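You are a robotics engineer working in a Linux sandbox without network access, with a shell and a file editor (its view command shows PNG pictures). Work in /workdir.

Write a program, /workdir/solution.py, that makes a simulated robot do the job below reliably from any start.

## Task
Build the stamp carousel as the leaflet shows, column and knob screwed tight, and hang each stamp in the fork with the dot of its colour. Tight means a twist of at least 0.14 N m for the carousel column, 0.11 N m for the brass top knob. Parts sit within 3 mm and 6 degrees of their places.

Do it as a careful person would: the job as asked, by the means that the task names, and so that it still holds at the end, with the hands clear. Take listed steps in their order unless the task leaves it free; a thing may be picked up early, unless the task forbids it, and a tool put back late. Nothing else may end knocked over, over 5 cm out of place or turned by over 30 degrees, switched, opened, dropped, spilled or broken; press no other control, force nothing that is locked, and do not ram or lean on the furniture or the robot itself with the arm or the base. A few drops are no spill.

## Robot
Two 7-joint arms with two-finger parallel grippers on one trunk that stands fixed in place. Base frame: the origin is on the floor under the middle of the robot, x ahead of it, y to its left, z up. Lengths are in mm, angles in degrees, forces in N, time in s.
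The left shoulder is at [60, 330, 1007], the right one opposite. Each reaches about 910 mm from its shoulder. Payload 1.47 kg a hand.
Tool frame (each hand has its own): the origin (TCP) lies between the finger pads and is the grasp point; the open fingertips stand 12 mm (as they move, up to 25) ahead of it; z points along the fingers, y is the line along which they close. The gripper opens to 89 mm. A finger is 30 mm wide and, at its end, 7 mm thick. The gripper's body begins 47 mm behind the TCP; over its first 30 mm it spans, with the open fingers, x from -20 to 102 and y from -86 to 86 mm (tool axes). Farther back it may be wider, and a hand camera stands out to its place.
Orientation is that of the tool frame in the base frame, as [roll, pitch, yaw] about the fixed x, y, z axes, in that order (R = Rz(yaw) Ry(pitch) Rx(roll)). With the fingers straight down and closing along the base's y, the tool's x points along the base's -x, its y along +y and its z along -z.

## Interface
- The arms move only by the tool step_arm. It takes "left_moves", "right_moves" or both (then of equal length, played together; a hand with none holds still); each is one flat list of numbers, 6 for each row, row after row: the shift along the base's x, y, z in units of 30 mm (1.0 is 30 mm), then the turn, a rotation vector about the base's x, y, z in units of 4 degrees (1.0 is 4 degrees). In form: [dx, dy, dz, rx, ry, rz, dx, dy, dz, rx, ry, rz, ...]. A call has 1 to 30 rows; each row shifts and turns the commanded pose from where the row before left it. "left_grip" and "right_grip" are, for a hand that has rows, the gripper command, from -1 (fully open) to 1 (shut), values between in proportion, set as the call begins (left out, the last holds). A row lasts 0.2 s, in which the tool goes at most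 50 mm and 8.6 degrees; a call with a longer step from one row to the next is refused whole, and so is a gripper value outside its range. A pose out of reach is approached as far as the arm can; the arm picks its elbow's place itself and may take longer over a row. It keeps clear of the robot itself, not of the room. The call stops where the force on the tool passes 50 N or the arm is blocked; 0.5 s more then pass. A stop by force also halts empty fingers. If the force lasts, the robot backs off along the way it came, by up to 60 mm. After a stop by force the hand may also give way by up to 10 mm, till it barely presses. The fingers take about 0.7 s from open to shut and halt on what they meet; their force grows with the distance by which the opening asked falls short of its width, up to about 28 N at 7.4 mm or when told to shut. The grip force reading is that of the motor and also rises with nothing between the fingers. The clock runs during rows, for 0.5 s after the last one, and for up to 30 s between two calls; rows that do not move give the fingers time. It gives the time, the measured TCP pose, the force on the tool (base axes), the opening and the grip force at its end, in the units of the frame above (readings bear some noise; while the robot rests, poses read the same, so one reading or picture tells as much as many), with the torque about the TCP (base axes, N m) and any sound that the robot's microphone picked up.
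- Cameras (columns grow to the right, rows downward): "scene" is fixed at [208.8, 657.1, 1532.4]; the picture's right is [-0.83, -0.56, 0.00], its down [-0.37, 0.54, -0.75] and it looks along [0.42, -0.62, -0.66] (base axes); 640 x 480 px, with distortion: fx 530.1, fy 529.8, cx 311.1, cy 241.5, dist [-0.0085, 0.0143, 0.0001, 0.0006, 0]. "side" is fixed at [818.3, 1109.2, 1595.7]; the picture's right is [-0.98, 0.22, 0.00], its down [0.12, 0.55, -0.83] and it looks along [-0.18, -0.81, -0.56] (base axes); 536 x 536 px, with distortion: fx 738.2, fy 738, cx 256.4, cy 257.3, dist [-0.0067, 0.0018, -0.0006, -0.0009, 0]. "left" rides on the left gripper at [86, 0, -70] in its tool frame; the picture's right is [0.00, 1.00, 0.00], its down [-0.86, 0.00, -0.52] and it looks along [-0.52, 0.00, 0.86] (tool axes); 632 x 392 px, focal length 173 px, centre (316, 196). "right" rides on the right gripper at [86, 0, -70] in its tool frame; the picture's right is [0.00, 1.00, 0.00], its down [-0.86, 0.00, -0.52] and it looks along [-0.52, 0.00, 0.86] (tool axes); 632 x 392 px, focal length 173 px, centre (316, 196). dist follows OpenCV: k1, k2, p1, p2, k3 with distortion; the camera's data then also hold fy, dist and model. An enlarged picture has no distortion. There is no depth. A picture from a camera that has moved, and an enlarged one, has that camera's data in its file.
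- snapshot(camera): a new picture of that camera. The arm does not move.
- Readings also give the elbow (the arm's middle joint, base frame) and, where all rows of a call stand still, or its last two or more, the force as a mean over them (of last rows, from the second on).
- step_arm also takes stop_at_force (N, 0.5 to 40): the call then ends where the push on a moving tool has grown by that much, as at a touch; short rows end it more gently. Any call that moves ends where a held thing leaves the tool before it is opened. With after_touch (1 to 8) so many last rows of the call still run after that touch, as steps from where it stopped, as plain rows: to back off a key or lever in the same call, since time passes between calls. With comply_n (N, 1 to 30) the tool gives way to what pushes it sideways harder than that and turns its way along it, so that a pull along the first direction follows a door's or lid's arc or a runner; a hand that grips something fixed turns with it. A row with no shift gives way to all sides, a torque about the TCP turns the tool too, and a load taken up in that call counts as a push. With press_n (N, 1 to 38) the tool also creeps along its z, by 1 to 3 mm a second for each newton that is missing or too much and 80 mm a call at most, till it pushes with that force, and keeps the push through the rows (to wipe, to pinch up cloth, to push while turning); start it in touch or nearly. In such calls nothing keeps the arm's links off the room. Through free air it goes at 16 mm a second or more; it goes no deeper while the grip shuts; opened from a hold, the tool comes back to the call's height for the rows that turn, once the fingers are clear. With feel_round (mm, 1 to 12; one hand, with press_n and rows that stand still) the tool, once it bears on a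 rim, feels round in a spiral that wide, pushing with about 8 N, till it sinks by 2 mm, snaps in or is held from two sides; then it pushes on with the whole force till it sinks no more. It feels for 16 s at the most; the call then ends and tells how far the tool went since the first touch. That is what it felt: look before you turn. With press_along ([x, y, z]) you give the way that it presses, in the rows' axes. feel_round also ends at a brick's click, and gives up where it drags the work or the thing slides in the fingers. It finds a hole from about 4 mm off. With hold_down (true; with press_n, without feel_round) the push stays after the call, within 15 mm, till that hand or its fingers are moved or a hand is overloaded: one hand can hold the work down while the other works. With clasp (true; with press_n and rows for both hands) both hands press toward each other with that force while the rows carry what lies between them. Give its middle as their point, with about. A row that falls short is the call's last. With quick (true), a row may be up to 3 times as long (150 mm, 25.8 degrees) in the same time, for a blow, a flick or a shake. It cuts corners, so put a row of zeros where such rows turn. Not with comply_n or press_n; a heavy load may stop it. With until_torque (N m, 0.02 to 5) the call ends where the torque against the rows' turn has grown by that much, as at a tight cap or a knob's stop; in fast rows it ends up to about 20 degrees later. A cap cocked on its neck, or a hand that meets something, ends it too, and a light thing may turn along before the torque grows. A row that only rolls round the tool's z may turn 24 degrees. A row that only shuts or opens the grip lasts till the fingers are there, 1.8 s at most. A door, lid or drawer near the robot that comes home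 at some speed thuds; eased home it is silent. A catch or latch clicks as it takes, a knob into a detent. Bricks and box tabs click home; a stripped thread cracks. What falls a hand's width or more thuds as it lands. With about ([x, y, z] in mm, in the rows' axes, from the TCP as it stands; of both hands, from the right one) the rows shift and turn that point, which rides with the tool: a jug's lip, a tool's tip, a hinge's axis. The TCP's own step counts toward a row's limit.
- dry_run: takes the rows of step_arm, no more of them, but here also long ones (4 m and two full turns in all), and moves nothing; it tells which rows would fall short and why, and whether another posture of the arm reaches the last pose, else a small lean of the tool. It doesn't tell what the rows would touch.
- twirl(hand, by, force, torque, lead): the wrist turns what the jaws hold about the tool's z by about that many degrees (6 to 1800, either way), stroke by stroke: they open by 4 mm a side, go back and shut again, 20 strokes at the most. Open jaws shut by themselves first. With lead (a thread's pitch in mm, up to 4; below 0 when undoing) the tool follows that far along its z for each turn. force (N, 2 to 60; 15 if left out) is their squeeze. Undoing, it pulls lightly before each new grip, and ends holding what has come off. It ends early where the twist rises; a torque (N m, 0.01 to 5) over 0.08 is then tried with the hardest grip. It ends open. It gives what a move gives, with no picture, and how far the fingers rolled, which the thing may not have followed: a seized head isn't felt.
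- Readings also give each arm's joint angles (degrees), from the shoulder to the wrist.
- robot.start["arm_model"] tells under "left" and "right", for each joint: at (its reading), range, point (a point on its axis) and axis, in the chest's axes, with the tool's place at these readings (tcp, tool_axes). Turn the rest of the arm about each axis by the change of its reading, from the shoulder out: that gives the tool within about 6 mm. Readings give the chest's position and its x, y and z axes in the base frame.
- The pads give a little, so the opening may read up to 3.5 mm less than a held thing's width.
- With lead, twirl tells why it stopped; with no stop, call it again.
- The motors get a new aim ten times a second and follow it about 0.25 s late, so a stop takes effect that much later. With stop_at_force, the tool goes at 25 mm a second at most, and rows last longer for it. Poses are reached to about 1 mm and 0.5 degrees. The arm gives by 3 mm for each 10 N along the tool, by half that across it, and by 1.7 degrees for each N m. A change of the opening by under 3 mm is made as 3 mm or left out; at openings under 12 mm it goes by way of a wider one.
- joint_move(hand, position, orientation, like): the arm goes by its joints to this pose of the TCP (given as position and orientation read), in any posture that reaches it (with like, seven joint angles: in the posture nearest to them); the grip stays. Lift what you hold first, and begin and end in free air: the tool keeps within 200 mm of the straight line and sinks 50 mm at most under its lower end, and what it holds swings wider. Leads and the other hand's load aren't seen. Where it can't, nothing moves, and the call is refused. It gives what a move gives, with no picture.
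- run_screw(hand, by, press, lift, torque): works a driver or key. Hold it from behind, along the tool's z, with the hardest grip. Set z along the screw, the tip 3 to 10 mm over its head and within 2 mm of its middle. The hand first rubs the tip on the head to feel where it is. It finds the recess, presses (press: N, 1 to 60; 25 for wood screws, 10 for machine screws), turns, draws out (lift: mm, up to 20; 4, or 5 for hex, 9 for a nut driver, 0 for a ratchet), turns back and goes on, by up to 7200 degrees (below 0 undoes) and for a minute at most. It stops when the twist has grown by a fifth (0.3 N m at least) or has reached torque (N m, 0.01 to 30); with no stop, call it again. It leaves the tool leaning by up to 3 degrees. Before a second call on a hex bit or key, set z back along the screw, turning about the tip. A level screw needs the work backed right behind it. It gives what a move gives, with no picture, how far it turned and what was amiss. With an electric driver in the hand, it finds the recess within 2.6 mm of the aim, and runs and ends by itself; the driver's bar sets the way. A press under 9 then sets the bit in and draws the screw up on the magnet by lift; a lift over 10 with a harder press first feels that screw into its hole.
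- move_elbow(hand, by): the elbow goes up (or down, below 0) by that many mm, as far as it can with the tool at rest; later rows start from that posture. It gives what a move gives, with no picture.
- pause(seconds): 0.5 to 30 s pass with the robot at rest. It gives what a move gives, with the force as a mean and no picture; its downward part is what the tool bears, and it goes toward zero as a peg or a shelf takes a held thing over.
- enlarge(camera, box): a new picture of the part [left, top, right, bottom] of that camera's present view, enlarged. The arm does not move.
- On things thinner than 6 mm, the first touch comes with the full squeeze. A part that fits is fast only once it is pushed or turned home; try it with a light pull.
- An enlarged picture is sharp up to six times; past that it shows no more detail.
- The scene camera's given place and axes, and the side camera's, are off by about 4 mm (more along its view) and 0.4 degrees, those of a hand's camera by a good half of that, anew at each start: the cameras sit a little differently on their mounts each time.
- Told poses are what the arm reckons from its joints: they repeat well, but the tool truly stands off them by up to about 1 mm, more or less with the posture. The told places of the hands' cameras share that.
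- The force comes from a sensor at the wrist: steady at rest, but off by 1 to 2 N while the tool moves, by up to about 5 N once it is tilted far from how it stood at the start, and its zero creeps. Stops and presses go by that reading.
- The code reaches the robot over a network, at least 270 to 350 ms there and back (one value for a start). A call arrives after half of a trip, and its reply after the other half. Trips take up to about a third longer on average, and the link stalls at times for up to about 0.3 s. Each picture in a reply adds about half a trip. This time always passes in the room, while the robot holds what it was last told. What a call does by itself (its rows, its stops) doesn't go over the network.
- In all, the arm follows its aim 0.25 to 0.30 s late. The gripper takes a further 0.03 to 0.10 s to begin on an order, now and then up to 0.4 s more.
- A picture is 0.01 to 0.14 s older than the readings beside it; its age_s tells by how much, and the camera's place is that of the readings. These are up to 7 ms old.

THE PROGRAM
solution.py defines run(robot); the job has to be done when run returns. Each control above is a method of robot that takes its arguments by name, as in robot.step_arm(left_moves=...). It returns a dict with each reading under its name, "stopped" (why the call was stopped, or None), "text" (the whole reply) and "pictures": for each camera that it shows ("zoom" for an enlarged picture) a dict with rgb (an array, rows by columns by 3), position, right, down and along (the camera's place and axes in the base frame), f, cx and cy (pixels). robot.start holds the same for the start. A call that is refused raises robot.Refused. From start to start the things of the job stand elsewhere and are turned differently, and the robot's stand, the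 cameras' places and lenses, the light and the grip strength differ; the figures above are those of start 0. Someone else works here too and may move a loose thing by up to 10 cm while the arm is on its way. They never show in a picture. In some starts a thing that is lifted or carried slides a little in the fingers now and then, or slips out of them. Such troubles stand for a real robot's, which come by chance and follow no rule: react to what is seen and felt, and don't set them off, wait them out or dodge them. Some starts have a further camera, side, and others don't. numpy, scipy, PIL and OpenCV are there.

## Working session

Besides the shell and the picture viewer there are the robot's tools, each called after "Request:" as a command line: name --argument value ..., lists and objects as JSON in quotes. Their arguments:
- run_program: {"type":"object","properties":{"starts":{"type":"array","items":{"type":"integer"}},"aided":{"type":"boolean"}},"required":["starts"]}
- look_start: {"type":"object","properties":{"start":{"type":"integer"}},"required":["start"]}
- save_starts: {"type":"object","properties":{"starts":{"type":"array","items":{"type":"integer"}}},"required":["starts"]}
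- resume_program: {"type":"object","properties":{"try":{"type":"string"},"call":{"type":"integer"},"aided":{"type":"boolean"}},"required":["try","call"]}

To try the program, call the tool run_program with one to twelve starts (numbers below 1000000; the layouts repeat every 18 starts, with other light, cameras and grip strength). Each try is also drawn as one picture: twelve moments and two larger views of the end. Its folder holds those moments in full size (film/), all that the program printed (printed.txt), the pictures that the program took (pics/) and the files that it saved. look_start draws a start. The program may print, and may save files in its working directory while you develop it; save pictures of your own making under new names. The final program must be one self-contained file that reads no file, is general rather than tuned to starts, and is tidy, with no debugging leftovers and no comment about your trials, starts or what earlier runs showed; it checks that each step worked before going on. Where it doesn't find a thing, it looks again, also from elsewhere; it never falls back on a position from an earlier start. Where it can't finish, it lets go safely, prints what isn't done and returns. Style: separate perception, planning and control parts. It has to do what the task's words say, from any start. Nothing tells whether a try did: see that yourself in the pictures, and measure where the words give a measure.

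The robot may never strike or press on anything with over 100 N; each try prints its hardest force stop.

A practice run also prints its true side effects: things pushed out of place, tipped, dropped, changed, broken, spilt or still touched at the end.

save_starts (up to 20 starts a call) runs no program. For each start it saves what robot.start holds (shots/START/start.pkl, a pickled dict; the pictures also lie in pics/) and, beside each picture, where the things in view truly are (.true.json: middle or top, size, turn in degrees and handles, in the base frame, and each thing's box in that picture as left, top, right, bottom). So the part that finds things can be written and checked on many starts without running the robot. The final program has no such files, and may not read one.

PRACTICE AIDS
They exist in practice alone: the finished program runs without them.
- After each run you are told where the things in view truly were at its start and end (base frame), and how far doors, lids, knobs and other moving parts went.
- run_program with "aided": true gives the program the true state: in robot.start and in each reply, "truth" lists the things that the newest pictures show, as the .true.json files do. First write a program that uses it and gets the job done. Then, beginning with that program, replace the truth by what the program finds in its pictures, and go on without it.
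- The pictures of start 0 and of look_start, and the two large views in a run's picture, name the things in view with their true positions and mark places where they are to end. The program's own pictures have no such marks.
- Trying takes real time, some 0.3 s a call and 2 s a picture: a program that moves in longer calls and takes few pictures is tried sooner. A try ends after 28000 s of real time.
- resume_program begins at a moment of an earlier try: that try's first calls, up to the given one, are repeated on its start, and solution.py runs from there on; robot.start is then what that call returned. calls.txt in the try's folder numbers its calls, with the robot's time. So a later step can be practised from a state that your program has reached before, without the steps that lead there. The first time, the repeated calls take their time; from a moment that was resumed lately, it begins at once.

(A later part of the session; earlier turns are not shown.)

```bash
cd /workdir && cut -c1-220 runs/011_start7/log.txt | head -220
```

```text
   0    0.0  === STEP 0 call 0
   0    0.0  > take_stock
   1    1.9   . l step_ 6  [ 401.9  229.8 1130.  -179.9   -0.1] F [-0.1  0.2  0. ] tw -0.000 w 88.8 el 1261.0 J [ -44.  -26.   98. -137.] 
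   2    8.9   . l step_ 30  [ 399.2  495.7 1130.6   21.9    0.1] F [-0.2  0.1 -0.1] tw 0.010 w 88.8 el 1290.9 J [-36. -14.  92.  10.] 
   3   10.3   . l step_ 3  [ 398.5  499.2 1130.1   24.7    0.1] F [ 0.   0.  -0.3] tw 0.000 w 88.8 el 1291.9 J [-36. -14.  92.  12.] 
   4   12.2   . r step_ 5  [ 373.6 -117.6 1130.   180.     0. ] F [-0.1  0.  -0.2] tw -0.000 w 88.8 el 1301.0 J [ -16.   -5.   90. -141.] 
   4   12.2   > survey 
   5   19.1    . r step_ 30  [ 470.4  -59.8 1120.1    0.2   34.9] F [-0.9  0.1 -0.9] tw 0.002 w 88.8 el 1300.1 J [ 20. -19.  50.  48.] 
   7   22.9    . r step_ 12  [ 450.4 -329.8 1119.9   -0.2   35.1] F [-1.   0.3 -0.7] tw -0.007 w 88.8 el 1251.2 J [-12. -16.  47.  12.] 
   9   26.4    . r step_ 10  [ 399.9 -499.6 1129.7  -24.9    0.2] F [-0.1 -0.2 -0.3] tw -0.010 w 88.8 el 1298.0 J [-26.  -9.  90.   8.] 
  10   29.2    . l step_ 10  [ 450.1  330.2 1119.6    0.3   34.9] F [ 0.7 -0.8  0. ] tw -0.006 w 88.8 el 1244.1 J [-20. -26.  50.  20.] 
  12   33.0    . l step_ 12  [ 470.1   60.  1120.5   -0.    35.1] F [ 0.4 -1.  -0.2] tw -0.005 w 88.8 el 1302.1 J [  9. -25.  51.  52.] 
  13   33.0   seen foot 0.58 [505.6 154.8 800. ] -0.0/0.0 ERR [ 1.64 -3.19  0.  ] yaw 0.0 tilt 0
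  13   33.0   > calibrate left
  14   38.0    . l step_ 14  [ 509.9  307.1 1003.4  -46.5   29.9] F [ 0.5 -0.5  0.3] tw -0.010 w 88.8 el 1276.1 J [-52.  -3.  40. -46.] 
  16   42.2    . l step_ 14  [ 326.2   27.7 1025.     3.8   29.9] F [ 0.5 -0.5  0.1] tw -0.002 w 88.8 el 1281.9 J [ 32. -12.  51.  65.] 
  18   48.4    . l step_ 24  [ 546.4  201.3 1008.8 -131.3   -0.1] F [ 0.4 -0.2 -0.1] tw -0.010 w 88.8 el 1293.9 J [ -28.    3.   71. -118.] 
  20   54.1    . l step_ 21  [556.4 135.  970.  -21.7   0.1] F [0.2 0.2 0.1] tw -0.000 w 88.8 el 1280.0 J [-35.   9.  67.  -6.] 
  22   59.7    . l step_ 21  [ 503.9   93.4 1009.    88.3    0.1] F [0.3 0.  0. ] tw 0.000 w 88.8 el 1293.9 J [-42.   4.  71. 113.] 
  23   59.7  PRINT trouble: the views of the foot don't agree
  23   59.7  > free_hand
  23   59.7  > take_stock
  24   63.2   . l step_ 10  [ 503.3   93.8 1130.1   88.3   -0.2] F [ 0.2 -0.2 -0.1] tw -0.000 w 88.8 el 1290.9 J [-42.   6.  92. 112.] 
  25   67.3   . l step_ 16  [ 400.3  499.6 1129.9   25.3    0.3] F [ 0.1 -0.2 -0.1] tw 0.000 w 88.8 el 1230.1 J [-52. -37. 104.  35.] 
  26   69.0   . r step_ 4  [ 399.9 -499.8 1129.8  -24.9   -0.1] F [ 0.3  0.  -0.2] tw -0.010 w 88.8 el 1297.9 J [-27.  -9.  90.   7.] 
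  26   69.0   > survey 
  27   73.3    . r step_ 17  [ 470.4  -59.2 1120.2   -0.1   34.9] F [-0.5  0.2 -0.7] tw -0.009 w 88.8 el 1301.0 J [ 18. -21.  50.  49.] 
  29   77.1    . r step_ 12  [ 450.1 -331.2 1119.8   -0.1   35.3] F [-0.9  0.7 -0.6] tw -0.006 w 88.8 el 1249.0 J [-14. -18.  48.  14.] 
  31   80.5    . r step_ 10  [ 400.1 -499.3 1130.6  -24.8   -0.2] F [-0.2  0.1 -0.5] tw -0.010 w 88.8 el 1296.9 J [-29. -10.  91.   8.] 
  32   83.5    . l step_ 10  [ 449.8  329.6 1119.8    0.1   34.8] F [ 0.6 -1.  -0.1] tw -0.014 w 88.8 el 1181.1 J [-37. -55.  71.  42.] 
  34   87.3    . l step_ 12  [ 469.9   60.7 1119.7   -0.2   35.3] F [ 0.5 -0.8 -0.1] tw -0.013 w 88.8 el 1294.9 J [-33. -44.  60.  65.] 
  35   87.3   > survey 
  36   91.9    . l step_ 16  [ 400.1  470.1 1120.3    0.1   34.8] F [ 0.5 -1.1  0.2] tw -0.002 w 88.8 el 1091.1 J [-39. -58.  82.  24.] 
  38   95.9    . l step_ 13  [ 369.8  129.8 1119.7    0.    34.8] F [ 0.5 -1.  -0.1] tw -0.011 w 88.8 el 1254.0 J [-15. -42.  69.  66.] 
  40   99.3    . l step_ 10  [ 560.6  231.2 1120.2    0.    35.2] F [ 0.3 -0.9 -0.3] tw -0.002 w 88.8 el 1280.9 J [-47. -45.  52.  43.] 
  42  103.3    . l step_ 13  [ 399.5  499.7 1130.6   25.    -0.1] F [ 0.4 -0.4 -0.1] tw -0.010 w 88.8 el 1247.8 J [-52. -32. 101.  30.] 
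  43  106.8    . r step_ 13  [ 559.8 -230.  1119.6   -0.1   35. ] F [-0.8  0.4 -0.7] tw -0.007 w 88.8 el 1301.3 J [ -8. -16.  41.  24.] 
  45  110.3    . r step_ 10  [ 370.1 -130.8 1119.8   -0.    35.1] F [-0.8  0.8 -0.9] tw -0.002 w 88.8 el 1255.1 J [ 12. -16.  57.  45.] 
  47  114.3    . r step_ 13  [ 399.6 -470.  1120.5   -0.1   35.1] F [-0.7  0.6 -1. ] tw -0.008 w 88.8 el 1190.0 J [-34. -30.  58.   2.] 
  48  114.3   seen foot 0.58 [505.5 154.  800. ] -0.0/0.0 ERR [ 1.47 -3.97  0.  ] yaw 0.0 tilt 0
  48  114.3   > calibrate right
  49  122.4    . r step_ 24  [ 352.8  149.1 1003.8   47.3   30. ] F [-0.7 -0.2 -0.4] tw -0.011 w 88.8 el 1301.0 J [  6. -14.  29.  23.] 
  51  126.0    . r step_ 11  [ 463.7  -62.1 1025.    47.3   30. ] F [-0.9  0.1  0. ] tw -0.009 w 88.8 el 1301.0 J [-18.   4.  32. -18.] 
  53  131.6    . r step_ 21  [503.  160.  997.7 -62.5  -0.1] F [-0.1  0.2 -0.2] tw -0.010 w 88.8 el 1189.0 J [ -3.   2.  86. 110.] 
  55  137.0    . r step_ 20  [500.9 150.5 997.1  47.3   0.2] F [-0.1 -0.3  0.1] tw -0.010 w 88.8 el 1198.1 J [ 15. -10.  85.   4.] 
  57  142.5    . r step_ 20  [511.2 151.7 997.8 157.6  -0.1] F [ 0.   0.  -0.1] tw -0.010 w 88.8 el 1179.2 J [  31.  -22.   89. -102.] 
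  58  142.5   < calibrate None cam [ 1.56 -1.62  1.5 ] [-0.51 -0.02  0.21] foot ERR [ 0.65 -0.37  0.  ] yaw 0.0 tilt 0
  58  142.5   > calibrate left
  59  150.1    . r step_ 30  [ 405.3 -469.3 1130.   -16.2   -0.2] F [ 0.   0.  -0.1] tw -0.010 w 88.8 el 1301.2 J [-3. -1. 90. -5.] 
  60  151.8    . r step_ 4  [ 400.4 -501.  1130.   -25.2   -0.3] F [ 0.3 -0.1  0. ] tw -0.010 w 88.8 el 1302.1 J [-5. -1. 90. -0.] 
  61  156.3    . l step_ 18  [ 507.9  309.5 1003.2  -46.5   30.2] F [ 0.6 -0.8  0.4] tw -0.007 w 88.8 el 1144.8 J [-67. -52.  59. -10.] 
  63  160.7    . l step_ 15  [ 325.6   30.8 1024.9    4.    29.8] F [ 0.6 -0.9  0.1] tw -0.004 w 88.8 el 1292.0 J [-12. -38.  61.  85.] 
  65  167.0    . l step_ 24  [ 545.7  203.8 1009.  -131.3    0.1] F [ 0.1 -0.1 -0.1] tw 0.000 w 88.8 el 1219.9 J [-83. -44.  86. -85.] 
  67  172.7    . l step_ 21  [554.5 137.5 970.  -21.    0. ] F [ 0.2 -0.2  0. ] tw -0.000 w 88.8 el 1258.1 J [-108.  -28.   72.   19.] 
  69  178.3    . l step_ 21  [ 503.7   96.3 1008.4   88.7    0. ] F [ 0.7 -0.2 -0.1] tw -0.000 w 88.8 el 1291.9 J [-120.   -8.   71.  122.] 
  70  178.3   < calibrate None cam [-2.39  3.66  2.67] [ 0.54 -0.01 -0.49] foot ERR [ 0.9  -0.57  0.  ] yaw 0.0 tilt 0
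  70  178.3   seen wheel 0.97 [482.5 365.1 800. ] 45.2/0.0 ERR [ 0.54 -0.86 -0.5 ] yaw 0.2 tilt 0
  70  178.3   seen red stamp 0.65 [ 609.1 -174.1  800. ] -100.4/0.0 ERR [ 0.15 -1.1   0.  ] yaw -4.4 tilt 0
  70  178.3   seen yellow stamp 0.59 [432.1 -73.6 800. ] 20.8/0.0 ERR [ 1.1 -0.6  0. ] yaw 179.8 tilt 0
  70  178.3   seen green stamp 0.58 [ 497.1 -194.4  800. ] 48.5/0.0 ERR [ 1.09 -1.4   0.  ] yaw 177.5 tilt 0
  70  178.3   seen blue stamp 0.78 [503.4  24.4 800. ] -105.9/0.0 ERR [ 0.42 -0.65  0.  ] yaw 179.1 tilt 0
  70  178.3   seen purple stamp 0.71 [ 550.  -120.2  800. ] 151.9/0.0 ERR [ 1.02 -1.2   0.  ] yaw -0.1 tilt 0
  70  178.3   seen black stamp 0.54 [679.8 -77.1 800. ] -156.2/0.0 ERR [ 0.77 -1.09  0.  ] yaw -1.2 tilt 0
  70  178.3   seen knob 0.71 [628.   -2.6 800. ] -0.0/0.0 ERR [ 0.95 -1.58  0.3 ] yaw 0.0 tilt 0
  70  178.3   seen column 0.85 [640.  350.6 800. ] -0.0/0.0 ERR [ 1.03 -0.43  0.5 ] yaw 0.0 tilt 0
  70  178.3  === STEP 1 call 70
  70  178.3  > start_thread column
  70  178.3   > thread_on column foot 14.00 14.00 1.00
  70  178.3    > fetch column 
  70  178.3     > pick column T(left lean 0 spin 45 [505. 157. 824.] True)
  71  196.9      . l step_ 1 {'left_grip': 0.011235955056179803} [ 503.7   96.4 1008.4   88.7    0. ] F [ 0.6 -0.1 -0.1] tw -0.000 w 44.0 el 1291.9 J [-120.   -8.   71.  122.] 
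  72  200.2      . l step_ 12  [639.3 350.2 992.7  44.9   0. ] F [ 0.3 -0.2 -0.1] tw -0.000 w 44.0 el 1245.9 J [-128.  -23.   77.   57.] 
  74  200.2      seen column 0.78 [638.7 350.1 800. ] -0.0/0.0 ERR [-0.26 -0.91  0.5 ] yaw 0.0 tilt 0
  75  203.4      . l step_ 5  [638.5 350.7 971.9  45.   -0.1] F [ 0.6 -0.3  0. ] tw -0.000 w 44.0 el 1244.1 J [-128.  -24.   74.   58.] 
  76  207.2      . l step_ 14 {'stop_at_force': 4.0} [638.5 350.6 906.4  45.   -0.1] F [ 0.4 -0.2 -0.1] tw -0.010 w 44.0 el 1234.0 J [-131.  -27.   65.   60.] 
  77  208.7      . l step_ 3  [639.3 349.9 905.7  45.    0.4] F [0.4 0.  0. ] tw -0.010 w 44.0 el 1234.2 J [-131.  -28.   65.   60.] 
  78  210.2      . l step_ 3  [637.9 349.7 905.9  45.   -0.1] F [ 0.3 -0.1  0.1] tw -0.000 w 44.0 el 1234.1 J [-130.  -27.   65.   60.] 
  79  211.7      . l step_ 3  [638.7 350.8 905.5  45.   -0.1] F [ 0.4 -0.2  0.1] tw -0.000 w 44.0 el 1233.0 J [-130.  -27.   65.   60.] 
  80  213.1      . l step_ 1 {'left_grip': 1.0} [638.6 350.9 905.6  45.   -0.1] F [ 0.3 -0.1  0.3] tw -0.000 w 22.0 el 1233.0 J [-130.  -27.   65.   60.] 
  81  215.2      . l step_ 6  [639.2 349.9 930.3  45.   -0. ] F [ 0.2 -0.1 -1.4] tw 0.000 w 22.0 el 1238.1 J [-129.  -26.   69.   60.] 
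  81  215.2     < pick True 
  81  215.2    < fetch [504.9 157.4 824. ] -60.0/0.0 
  81  215.2    > measure_base foot [505.4 157.3 929.5 -15.   -0.1] (60,-30)
  82  220.5     . l step_ 22  [458.5 110.6 966.   45.1   0. ] F [ 0.5 -0.3 -1. ] tw -0.000 w 22.0 el 1299.9 J [-110.    9.   63.   67.] 
  84  226.3     . l step_ 22  [458.  204.1 967.2 -44.7  -0.1] F [ 0.5 -0.1 -1. ] tw -0.000 w 22.0 el 1300.0 J [-133.   12.   64.  -37.] 
  85  226.3    < measure_base None [506.2 156.9 802.9] -0.0/0.0 ERR [ 2.18 -1.09  2.91] yaw 0.0 tilt 0
  86  230.6    . l step_ 14  [507.4 156.8 954.5 -15.   -0.3] F [ 0.5 -0.4 -1.2] tw -0.000 w 22.0 el 1295.9 J [-122.   -5.   62.   10.] 
  87  230.6    load column d [-0.04 -0.37 -0.17] rot [-0.23  0.33 -0.  ] end [ 0.5  -0.   -0.17] w 22.0 ERR [-1.01  0.2   0.67] yaw 0.0 tilt 0
  88  232.6    . l step_ 3  [506.8 157.8 949.8 -15.   -0.3] F [ 0.2 -0.3 -1.1] tw -0.010 w 22.0 el 1296.0 J [-122.   -5.   61.   10.] 
  89  234.1    . l step_ 3  [506.7 156.3 950.4 -15.   -0.3] F [ 0.2 -0.2 -1.1] tw -0.000 w 22.0 el 1295.9 J [-122.   -5.   61.   10.] 
  90  235.6    . l step_ 3  [506.7 156.3 950.4 -15.   -0.3] F [ 0.2 -0.1 -1. ] tw -0.000 w 22.0 el 1295.9 J [-122.   -5.   61.   10.] 
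  91  237.0    . l step_ 3  [506.  156.8 948.  -15.   -0.7] F [ 0.5 -0.2 -1.2] tw -0.010 w 22.0 el 1295.0 J [-122.   -6.   62.   11.] 
  92  238.5    . l step_ 3  [507.4 157.  947.7 -15.   -0.5] F [ 0.2 -0.2 -1. ] tw -0.010 w 22.0 el 1294.7 J [-122.   -5.   61.   10.] 
  93  240.0    . l step_ 3  [507.  157.2 948.9 -15.   -0.3] F [ 0.7 -0.2 -1.3] tw -0.000 w 22.0 el 1296.1 J [-122.   -5.   61.   10.] 
  94  242.2    . l step_ 7 {'stop_at_force': 3.0} [506.3 156.7 943.5 -15.   -0.3] F [ 0.6 -0.2 -0.1] tw -0.010 w 22.0 el 1295.0 J [-122.   -6.   60.   11.] STOP stopped in row 7 (left hand): the force on the tool changed
  95  243.8    . l step_ 10 {'stop_at_force': 3.0} [506.3 156.6 943.4 -15.   -0.2] F [ 0.6 -0.1  0.1] tw -0.010 w 22.0 el 1295.0 J [-122.   -6.   60.   11.] STOP stopped in row 3 (left hand): the force on the tool change
  95  243.8   < thread_on 11.16 
  96  245.0   . l step_ 1 {'left_grip': 0.2808988764044944} [506.3 156.6 943.4 -15.   -0.2] F [ 0.6 -0.3 -0.1] tw -0.010 w 32.0 el 1295.0 J [-122.   -6.   60.   11.] 
  96  245.0  === STEP 2 call 96
  96  245.0  > screw column
  97  246.5   . l step_ 3  [506.3 156.6 943.4 -15.   -0.2] F [ 0.6 -0.2  0. ] tw -0.010 w 32.0 el 1295.0 J [-122.   -6.   60.   11.] 
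  98  248.0   . l step_ 3  [506.3 156.6 943.4 -15.   -0.2] F [ 0.7 -0.1 -0.1] tw -0.010 w 32.0 el 1295.0 J [-122.   -6.   60.   11.] 
  99  249.4   . l step_ 3  [506.  157.4 944.  -15.    0.2] F [ 0.3 -0.2 -0.1] tw -0.000 w 32.0 el 1295.9 J [-121.   -5.   60.   10.] 
 100  252.1   . l twirl 0 {'by': 720, 'force': 25, 'torque': 0.2, 'lead': 1.25} [506.  157.3 944.  -15.    0.2] F [ 0.3 -0.2  0.1] tw -0.010 w 0.0 el 1295.9 J [-121.   -5.   60.   10.] ('fingers rolled', 0.0) STOP the ja
 100  252.1   > tighten column 0.20
 101  253.7    . l step_ 1 {'left_grip': 0.2808988764044944} [506.  157.3 944.  -15.    0.2] F [ 0.4 -0.2  0. ] tw -0.010 w 32.0 el 1295.9 J [-121.   -5.   60.   10.] 
 102  255.6    . l step_ 5  [505.9 157.3 944.6  -8.3  -0.3] F [ 0.6 -0.6 -0.3] tw -0.000 w 32.0 el 1295.9 J [-121.   -6.   60.   17.] 
 103  257.4    . l step_ 5  [507.1 156.9 932.3  -1.3   0.3] F [ 0.5 -0.2  0.1] tw -0.010 w 32.0 el 1295.1 J [-122.   -7.   58.   25.] 
 104  258.9    . l step_ 3  [505.8 157.2 932.6  -1.3   0. ] F [ 0.5 -0.4 -0.1] tw -0.000 w 32.0 el 1295.0 J [-121.   -7.   58.   25.] 
 105  260.5    . l step_ 3  [505.8 157.2 932.6  -1.3   0. ] F [ 0.5 -0.1 -0.1] tw -0.010 w 32.0 el 1295.0 J [-121.   -7.   58.   25.] 
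 106  261.9    . l step_ 3  [506.4 156.2 931.3  -0.8   0. ] F [ 0.5 -0.1  0.1] tw -0.009 w 32.0 el 1294.2 J [-122.   -8.   58.   27.] 
 107  263.4    . l step_ 1 {'left_grip': 1.0} [506.4 156.2 931.3  -0.8   0. ] F [ 0.4 -0.1  0. ] tw -0.009 w 0.0 el 1294.2 J [-122.   -8.   58.   27.] 
 108  264.9    . l step_ 3  [506.4 156.2 931.4  -3.2   0. ] F [ 0.3 -0.3 -0.3] tw 0.000 w 0.0 el 1293.8 J [-121.   -8.   58.   24.] 
 109  266.4    . l step_ 3  [506.4 156.2 931.5  -5.8   0. ] F [ 0.5 -0.3 -0.2] tw 0.001 w 0.0 el 1293.8 J [-120.   -8.   58.   22.] 
 110  267.9    . l step_ 3  [506.4 156.3 931.6  -8.3   0. ] F [ 0.5 -0.1  0. ] tw 0.001 w 0.0 el 1293.9 J [-120.   -8.   58.   19.] 
 111  269.4    . l step_ 3  [506.4 156.3 931.6 -11.   -0. ] F [ 0.4 -0.2 -0.2] tw -0.009 w 0.0 el 1294.0 J [-119.   -9.   58.   17.] 
 112  270.9    . l step_ 3  [506.4 156.3 931.6 -13.2  -0. ] F [ 0.6 -0.2  0. ] tw -0.009 w 0.0 el 1294.0 J [-119.   -9.   58.   15.] 
 113  272.4    . l step_ 3  [506.4 156.3 931.6 -16.    0. ] F [ 0.4 -0.3 -0.2] tw 0.001 w 0.0 el 1293.9 J [-118.   -9.   58.   12.] 
 114  273.8    . l step_ 3  [506.4 156.3 931.8 -18.4  -0. ] F [ 0.3 -0.2 -0.2] tw 0.000 w 0.0 el 1293.9 J [-121.   -8.   58.    9.] 
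 115  275.3    . l step_ 3  [506.4 156.3 931.7 -20.9  -0. ] F [ 0.1 -0.1 -0.1] tw 0.000 w 0.0 el 1294.1 J [-120.   -8.   58.    7.] 
 116  276.8    . l step_ 3  [506.6 156.3 931.8 -23.4  -0.2] F [ 0.3  0.1 -0.1] tw 0.000 w 0.0 el 1294.1 J [-120.   -8.   58.    4.] 
 117  278.3    . l step_ 3  [506.4 156.2 931.7 -25.9  -0.1] F [ 0.3 -0.3 -0.2] tw 0.000 w 0.0 el 1294.1 J [-119.   -8.   58.    2.] 
 118  279.8    . l step_ 3  [506.4 156.2 931.8 -28.3  -0.1] F [ 0.1 -0.1 -0.1] tw -0.010 w 0.0 el 1294.1 J [-119.   -9.   58.   -1.] 
 119  281.3    . l step_ 3  [506.6 156.4 932.1 -30.8  -0.1] F [ 0.6 -0.2  0.2] tw 0.001 w 0.0 el 1294.1 J [-118.   -9.   58.   -3.] 
 120  282.8    . l step_ 3  [506.6 156.3 932.2 -33.3  -0.1] F [ 0.3 -0.3  0.1] tw 0.000 w 0.0 el 1294.2 J [-118.   -9.   58.   -5.] 
 121  284.3    . l step_ 3  [506.5 156.3 932.2 -36.1  -0.1] F [ 0.5 -0.2 -0.1] tw 0.001 w 0.0 el 1294.2 J [-117.   -9.   58.   -8.] 
 122  285.8    . l step_ 3  [506.6 156.4 932.2 -38.3  -0.1] F [ 0.6 -0.3  0. ] tw -0.009 w 0.0 el 1294.0 J [-116.   -9.   58.  -10.] 
 123  287.2    . l step_ 3  [506.6 156.4 932.2 -40.7  -0.1] F [0.4 0.1 0.1] tw -0.010 w 0.0 el 1294.0 J [-116.   -9.   58.  -12.] 
 123  287.2   < tighten 0.01 
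 124  288.7   . l step_ 1 {'left_grip': 0.011235955056179803} [506.6 156.4 932.2 -40.7  -0.1] F [ 0.4 -0.1  0. ] tw -0.010 w 44.0 el 1294.0 J [-116.   -9.   58.  -12.] 
 125  291.2   . l step_ 8  [ 506.3  156.1 1004.2  -40.7   -0.2] F [ 0.6 -0.2 -0.4] tw -0.000 w 44.0 el 1298.8 J [-112.   -2.   70.  -18.] 
 125  291.2  PRINT trouble: the column took a twist of only 0.01 N m
 125  291.2  > free_hand
 125  291.2  > screw column
 126  294.1   . l step_ 10  [506.5 157.1 931.1 -40.7  -0.2] F [ 0.3  0.  -0.4] tw -0.010 w 44.0 el 1293.0 J [-118.   -8.   58.  -13.] 
 127  295.6   . l step_ 3  [506.3 156.9 933.  -40.7   0.3] F [ 0.5 -0.3  0. ] tw -0.000 w 44.0 el 1293.9 J [-118.   -8.   58.  -14.] 
 128  297.1   . l step_ 3  [506.1 156.6 932.6 -40.7  -0.1] F [ 0.4 -0.1 -0.1] tw -0.010 w 44.0 el 1293.9 J [-118.   -9.   58.  -13.] 
 129  299.8   . l twirl 0 {'by': 720, 'force': 25, 'torque': 0.2, 'lead': 1.25} [506.1 156.6 932.6 -40.7  -0.1] F [ 0.4 -0.2 -0.1] tw -0.009 w 0.0 el 1293.9 J [-118.   -9.   58.  -13.] ('fingers rolled', 0.0) STOP the ja
 129  299.8   > tighten column 0.20
 130  301.3    . l step_ 1 {'left_grip': 0.2808988764044944} [506.1 156.6 932.6 -40.7  -0.1] F [ 0.2 -0.2  0. ] tw 0.000 w 32.0 el 1293.9 J [-118.   -9.   58.  -13.] 
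 131  303.6    . l step_ 7  [506.2 156.8 932.8 -21.5  -0.2] F [ 0.4 -0.3 -0.4] tw -0.010 w 32.0 el 1293.9 J [-118.   -8.   59.    6.] 
 132  305.9    . l step_ 7  [506.1 156.6 932.5  -0.9   0.2] F [ 0.5 -0.1 -0.1] tw -0.000 w 32.0 el 1294.1 J [-118.   -8.   58.   26.] 
 133  307.4    . l step_ 3  [506.1 156.6 932.5  -0.9   0.2] F [ 0.4 -0.2 -0.1] tw 0.000 w 32.0 el 1294.1 J [-118.   -8.   58.   26.] 
 134  308.8    . l step_ 3  [505.8 157.3 932.3  -1.4  -0.2] F [ 0.3 -0.3 -0.2] tw -0.000 w 32.0 el 1294.1 J [-118.   -8.   59.   26.] 
 135  310.3    . l step_ 3  [506.9 157.5 932.4  -1.4   0.2] F [ 0.3 -0.3 -0.1] tw 0.000 w 32.0 el 1293.9 J [-118.   -8.   58.   26.] 
 136  311.6    . l step_ 1 {'left_grip': 1.0} [507.  157.5 932.4  -1.4   0.2] F [ 0.2 -0.3 -0.1] tw -0.010 w 0.0 el 1293.9 J [-118.   -8.   58.   26.] 
 137  313.1    . l step_ 3  [506.4 156.9 932.4  -3.9   0.2] F [ 0.3 -0.3 -0.2] tw -0.010 w 0.0 el 1294.9 J [-122.   -7.   58.   22.] 
 138  314.6    . l step_ 3  [506.6 157.  932.3  -6.4   0.2] F [ 0.2 -0.4 -0.2] tw 0.000 w 0.0 el 1295.0 J [-121.   -7.   58.   20.] 
 139  316.1    . l step_ 3  [506.5 157.  932.4  -8.9   0.2] F [ 0.5 -0.5 -0.2] tw 0.000 w 0.0 el 1295.0 J [-121.   -7.   58.   18.] 
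 140  317.6    . l step_ 3  [506.6 157.  932.5 -11.4   0.2] F [ 0.4 -0.7 -0.2] tw 0.000 w 0.0 el 1295.0 J [-120.   -7.   58.   15.] 
 141  319.1    . l step_ 3  [506.6 157.  932.5 -13.6   0.2] F [ 0.3 -0.3 -0.3] tw 0.000 w 0.0 el 1295.0 J [-120.   -7.   58.   13.] 
 142  320.5    . l step_ 3  [506.6 157.  932.5 -16.1   0.3] F [ 0.3 -0.4 -0.3] tw -0.010 w 0.0 el 1295.0 J [-119.   -7.   58.   11.] 
 143  322.0    . l step_ 3  [506.6 157.1 932.5 -18.6   0.3] F [ 0.5 -0.2 -0.6] tw 0.000 w 0.0 el 1293.9 J [-119.   -8.   58.    8.] 
 144  323.5    . l step_ 3  [506.5 156.9 931.5 -21.    0.3] F [ 0.3 -0.1  0.1] tw -0.010 w 0.0 el 1293.9 J [-118.   -8.   58.    6.] 
 145  325.0    . l step_ 3  [506.4 156.7 931.6 -23.8   0.3] F [ 0.5  0.1 -0.1] tw -0.010 w 0.0 el 1293.8 J [-118.   -8.   58.    3.] 
 146  326.5    . l step_ 3  [506.5 156.7 931.7 -26.3   0.3] F [ 0.3 -0.1  0.1] tw 0.000 w 0.0 el 1293.8 J [-117.   -8.   58.    1.] 
 147  328.0    . l step_ 3  [506.5 156.8 931.7 -28.7   0.3] F [ 0.2 -0.4  0.1] tw 0.000 w 0.0 el 1294.1 J [-117.   -8.   58.   -1.] 
 148  329.5    . l step_ 3  [506.5 156.8 931.7 -31.2   0.3] F [ 0.3 -0.3 -0.1] tw 0.000 w 0.0 el 1293.9 J [-116.   -8.   58.   -4.] 
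 149  331.1    . l step_ 3  [506.5 156.8 931.8 -33.5   0.3] F [ 0.3 -0.2 -0.2] tw 0.000 w 0.0 el 1293.9 J [-116.   -9.   58.   -6.] 
 150  332.6    . l step_ 3  [506.6 157.  931.6 -36.2   0.3] F [ 0.4 -0.5 -0.2] tw 0.000 w 0.0 el 1294.1 J [-117.   -8.   58.   -9.] 
 151  334.1    . l step_ 3  [506.5 156.9 931.6 -38.7   0.3] F [ 0.4  0.  -0.3] tw -0.000 w 0.0 el 1293.8 J [-117.   -8.   58.  -11.] 
 152  335.6    . l step_ 3  [506.6 157.1 931.6 -41.4   0.3] F [ 0.1 -0.6 -0.2] tw 0.000 w 0.0 el 1293.8 J [-116.   -8.   58.  -14.] 
 152  335.6   < tighten 0.01 
 153  337.0   . l step_ 1 {'left_grip': 0.011235955056179803} [506.6 157.1 931.6 -41.4   0.3] F [ 0.1 -0.6 -0.2] tw 0.000 w 43.6 el 1293.8 J [-116.   -8.   58.  -14.] 
 154  339.5   . l step_ 8  [ 506.4  156.9 1004.1  -41.3    0. ] F [ 0.6 -0.4 -0.2] tw -0.000 w 43.6 el 1299.0 J [-113.   -1.   69.  -19.] 
 154  339.5  PRINT trouble: the column took a twist of only 0.01 N m
 154  339.5  > free_hand
 154  339.5  > screw column
 155  342.4   . l step_ 10  [506.6 157.  932.1 -41.3   0. ] F [ 0.4 -0.3 -0.1] tw -0.010 w 43.6 el 1294.1 J [-116.   -9.   58.  -14.] 
 156  343.9   . l step_ 3  [506.7 157.  932.2 -41.3   0. ] F [ 0.4 -0.2 -0.1] tw -0.000 w 43.6 el 1294.1 J [-116.   -9.   58.  -14.] 
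 157  345.4   . l step_ 3  [506.7 157.  932.2 -41.3   0. ] F [ 0.3 -0.3 -0.1] tw -0.010 w 43.6 el 1294.1 J [-116.   -9.   58.  -14.] 
 158  348.1   . l twirl 0 {'by': 720, 'force': 25, 'torque': 0.2, 'lead': 1.25} [505.9 156.5 932.1 -41.2   0.1] F [ 0.3 -0.3 -0.2] tw 0.000 w 0.0 el 1294.0 J [-116.   -9.   58.  -14.] ('fingers rolled', 0.0) STOP the jaw
 158  348.1   > tighten column 0.20
 159  349.6    . l step_ 1 {'left_grip': 0.2808988764044944} [505.9 156.5 932.1 -41.2   0.1] F [ 0.4 -0.4 -0.2] tw 0.000 w 32.0 el 1294.0 J [-116.   -9.   58.  -14.] 
 160  351.9    . l step_ 7  [505.7 156.6 932.4 -21.4   0. ] F [ 0.5 -0.2  0.1] tw -0.000 w 32.0 el 1293.9 J [-117.   -8.   58.    6.] 
 161  354.2    . l step_ 7  [506.3 156.9 932.2  -1.    0. ] F [ 0.6 -0.7  0. ] tw -0.010 w 32.0 el 1294.1 J [-118.   -8.   58.   26.] 
 162  355.7    . l step_ 3  [506.3 156.9 932.2  -1.1  -0. ] F [ 0.6 -0.5  0.1] tw 0.000 w 32.0 el 1294.1 J [-118.   -8.   58.   26.] 
 163  357.2    . l step_ 3  [506.2 157.  933.4  -1.6   0. ] F [ 0.5 -0.5  0. ] tw -0.000 w 32.0 el 1294.0 J [-117.   -8.   58.   26.] 
 164  358.7    . l step_ 3  [506.1 157.  932.   -1.1  -0. ] F [ 0.2 -0.4  0. ] tw 0.000 w 32.0 el 1294.0 J [-117.   -8.   58.   26.] 
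 165  360.2    . l step_ 1 {'left_grip': 1.0} [506.1 157.  932.1  -1.1  -0. ] F [ 0.2 -0.4  0.1] tw 0.000 w 0.0 el 1294.0 J [-117.   -8.   58.   26.] 
 166  361.7    . l step_ 3  [506.1 157.3 931.7  -3.5  -0.1] F [ 0.6 -0.3 -0.2] tw -0.000 w 0.0 el 1294.0 J [-120.   -7.   58.   23.] 
 167  363.2    . l step_ 3  [506.1 157.3 931.7  -6.   -0.1] F [ 0.2 -0.3 -0.1] tw -0.000 w 0.0 el 1294.0 J [-120.   -8.   58.   21.] 
 168  364.7    . l step_ 3  [506.1 157.3 931.7  -8.4  -0.1] F [ 0.5  0.1 -0.3] tw 0.000 w 0.0 el 1294.0 J [-119.   -8.   58.   18.] 
 169  366.2    . l step_ 3  [506.1 157.3 931.8 -11.    0. ] F [ 0.3 -0.2 -0.2] tw -0.000 w 0.0 el 1293.9 J [-119.   -8.   58.   16.] 
 170  367.7    . l step_ 3  [506.1 157.3 931.8 -13.4  -0.1] F [ 0.4 -0.1 -0.3] tw 0.000 w 0.0 el 1294.0 J [-118.   -8.   58.   14.] 
 171  369.2    . l step_ 3  [506.  157.2 931.8 -15.9   0. ] F [ 0.2 -0.2 -0.3] tw 0.000 w 0.0 el 1294.0 J [-118.   -8.   58.   11.] 
 172  370.7    . l step_ 3  [506.  157.2 931.9 -18.4   0. ] F [ 0.4 -0.3  0. ] tw -0.000 w 0.0 el 1294.1 J [-117.   -8.   58.    9.] 
 173  372.2    . l step_ 3  [506.  157.2 931.9 -20.9   0. ] F [ 0.3 -0.5 -0.3] tw -0.000 w 0.0 el 1294.1 J [-117.   -8.   58.    7.] 
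 174  373.7    . l step_ 3  [506.  157.2 932.  -23.6   0. ] F [ 0.3 -0.1 -0.2] tw 0.000 w 0.0 el 1293.9 J [-116.   -9.   58.    4.] 
 175  375.1    . l step_ 3  [506.  157.2 932.  -25.8   0. ] F [0.4 0.  0. ] tw 0.000 w 0.0 el 1294.3 J [-116.   -9.   58.    2.] 
 176  376.6    . l step_ 3  [506.  157.3 932.  -28.3  -0. ] F [ 0.5 -0.3  0. ] tw 0.000 w 0.0 el 1294.3 J [-115.   -9.   58.   -0.] 
 177  378.1    . l step_ 3  [505.9 157.1 931.9 -30.8  -0.1] F [ 0.3 -0.2  0.2] tw 0.000 w 0.0 el 1294.0 J [-117.   -8.   58.   -3.] 
 178  379.6    . l step_ 3  [506.  157.4 931.9 -33.5  -0.1] F [ 0.2 -0.1  0. ] tw 0.000 w 0.0 el 1294.2 J [-116.   -9.   58.   -6.] 
 179  381.1    . l step_ 3  [506.  157.4 931.9 -36.   -0.1] F [ 0.4 -0.3 -0.2] tw 0.000 w 0.0 el 1294.2 J [-116.   -9.   58.   -8.] 
 180  382.5    . l step_ 3  [506.  157.4 932.  -38.5  -0.1] F [ 0.1 -0.3  0. ] tw 0.000 w 0.0 el 1294.0 J [-115.   -9.   58.  -10.] 
 181  384.0    . l step_ 3  [506.  157.4 932.  -41.   -0.1] F [ 0.2 -0.5 -0.1] tw 0.000 w 0.0 el 1293.9 J [-115.   -9.   58.  -13.] 
 181  384.0   < tighten 0.00 
 182  385.5   . l step_ 1 {'left_grip': 0.011235955056179803} [506.  157.4 932.  -40.9  -0.1] F [ 0.5 -0.6 -0.2] tw 0.000 w 44.0 el 1293.9 J [-115.   -9.   58.  -13.] 
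 183  388.0   . l step_ 8  [ 505.6  157.2 1004.1  -41.    -0. ] F [ 0.2 -0.1 -0.2] tw 0.010 w 44.0 el 1300.1 J [-111.   -1.   69.  -19.] 
 183  388.0  PRINT trouble: the column took a twist of only 0.00 N m
 183  388.0  > free_hand
 183  388.0  > screw column
 184  390.9   . l step_ 10  [506.5 157.  932.  -40.9  -0.1] F [ 0.3 -0.4 -0.2] tw -0.000 w 44.0 el 1293.1 J [-115.   -9.   59.  -13.] 
 185  392.4   . l step_ 3  [506.4 157.  932.1 -40.9   0. ] F [ 0.2 -0.4 -0.3] tw -0.010 w 44.0 el 1293.0 J [-115.  -10.   58.  -13.] 
 186  393.9   . l step_ 3  [506.4 157.  932.1 -40.9   0. ] F [ 0.1 -0.4 -0.3] tw 0.000 w 44.0 el 1293.0 J [-115.  -10.   58.  -13.] 
 187  396.6   . l twirl 0 {'by': 720, 'force': 25, 'torque': 0.2, 'lead': 1.25} [506.1 156.6 932.4 -41.    0. ] F [ 0.3 -0.1 -0.2] tw -0.000 w 0.0 el 1292.9 J [-114.   -9.   58.  -13.] ('fingers rolled', 0.0) STOP the ja
 187  396.6   > tighten column 0.20
 188  398.1    . l step_ 1 {'left_grip': 0.2808988764044944} [506.1 156.6 932.4 -41.    0. ] F [ 0.3  0.  -0.2] tw -0.000 w 32.0 el 1292.9 J [-114.   -9.   58.  -13.] 
 189  400.4    . l step_ 7  [506.1 156.5 932.2 -21.4  -0. ] F [ 0.5 -0.6 -0.1] tw 0.000 w 32.0 el 1294.0 J [-115.   -9.   58.    7.] 
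 190  402.6    . l step_ 7  [506.3 157.2 932.9  -1.3   0. ] F [ 0.4 -0.3 -0.2] tw 0.000 w 32.0 el 1293.9 J [-116.   -9.   58.   26.] 
 191  404.1    . l step_ 3  [506.3 157.2 932.9  -1.3   0. ] F [ 0.5 -0.3 -0.1] tw 0.000 w 32.0 el 1293.9 J [-116.   -9.   58.   26.] 
 192  405.6    . l step_ 3  [506.1 156.7 931.7  -0.8   0. ] F [ 0.5 -0.2 -0.1] tw 0.000 w 32.0 el 1293.9 J [-116.   -9.   58.   27.] 
 193  407.1    . l step_ 3  [505.7 156.7 932.7  -1.3   0.4] F [ 0.3 -0.4 -0.2] tw 0.000 w 32.0 el 1295.0 J [-116.   -8.   58.   26.] 
 194  408.6    . l step_ 1 {'left_grip': 1.0} [506.5 157.2 932.8  -1.3   0.4] F [ 0.3 -0.1 -0.2] tw -0.000 w 0.0 el 1294.1 J [-116.   -8.   58.   26.] 
 195  410.0    . l step_ 3  [505.5 156.9 932.5  -3.5   0.3] F [ 0.5  0.  -0.3] tw -0.000 w 0.0 el 1294.9 J [-118.   -7.   58.   23.] 
 196  411.5    . l step_ 3  [505.5 156.9 932.5  -6.    0.3] F [ 0.3  0.  -0.5] tw -0.000 w 0.0 el 1294.9 J [-118.   -7.   58.   21.] 
 197  413.0    . l step_ 3  [505.6 156.9 932.5  -8.8   0.3] F [ 0.5 -0.8 -0.1] tw 0.000 w 0.0 el 1295.0 J [-117.   -7.   58.   18.] 
 198  414.4    . l step_ 3  [505.6 156.9 932.5 -11.    0.3] F [ 0.5 -0.3 -0.4] tw -0.000 w 0.0 el 1295.0 J [-117.   -8.   58.   16.] 
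 199  415.9    . l step_ 3  [505.6 156.9 932.5 -13.7   0.3] F [ 0.5 -0.2 -0.2] tw -0.000 w 0.0 el 1293.8 J [-116.   -8.   58.   13.] 
 200  417.5    . l step_ 3  [505.5 156.8 932.6 -16.3   0.3] F [ 0.4 -0.2  0.1] tw -0.000 w 0.0 el 1293.9 J [-116.   -8.   58.   11.] 
```

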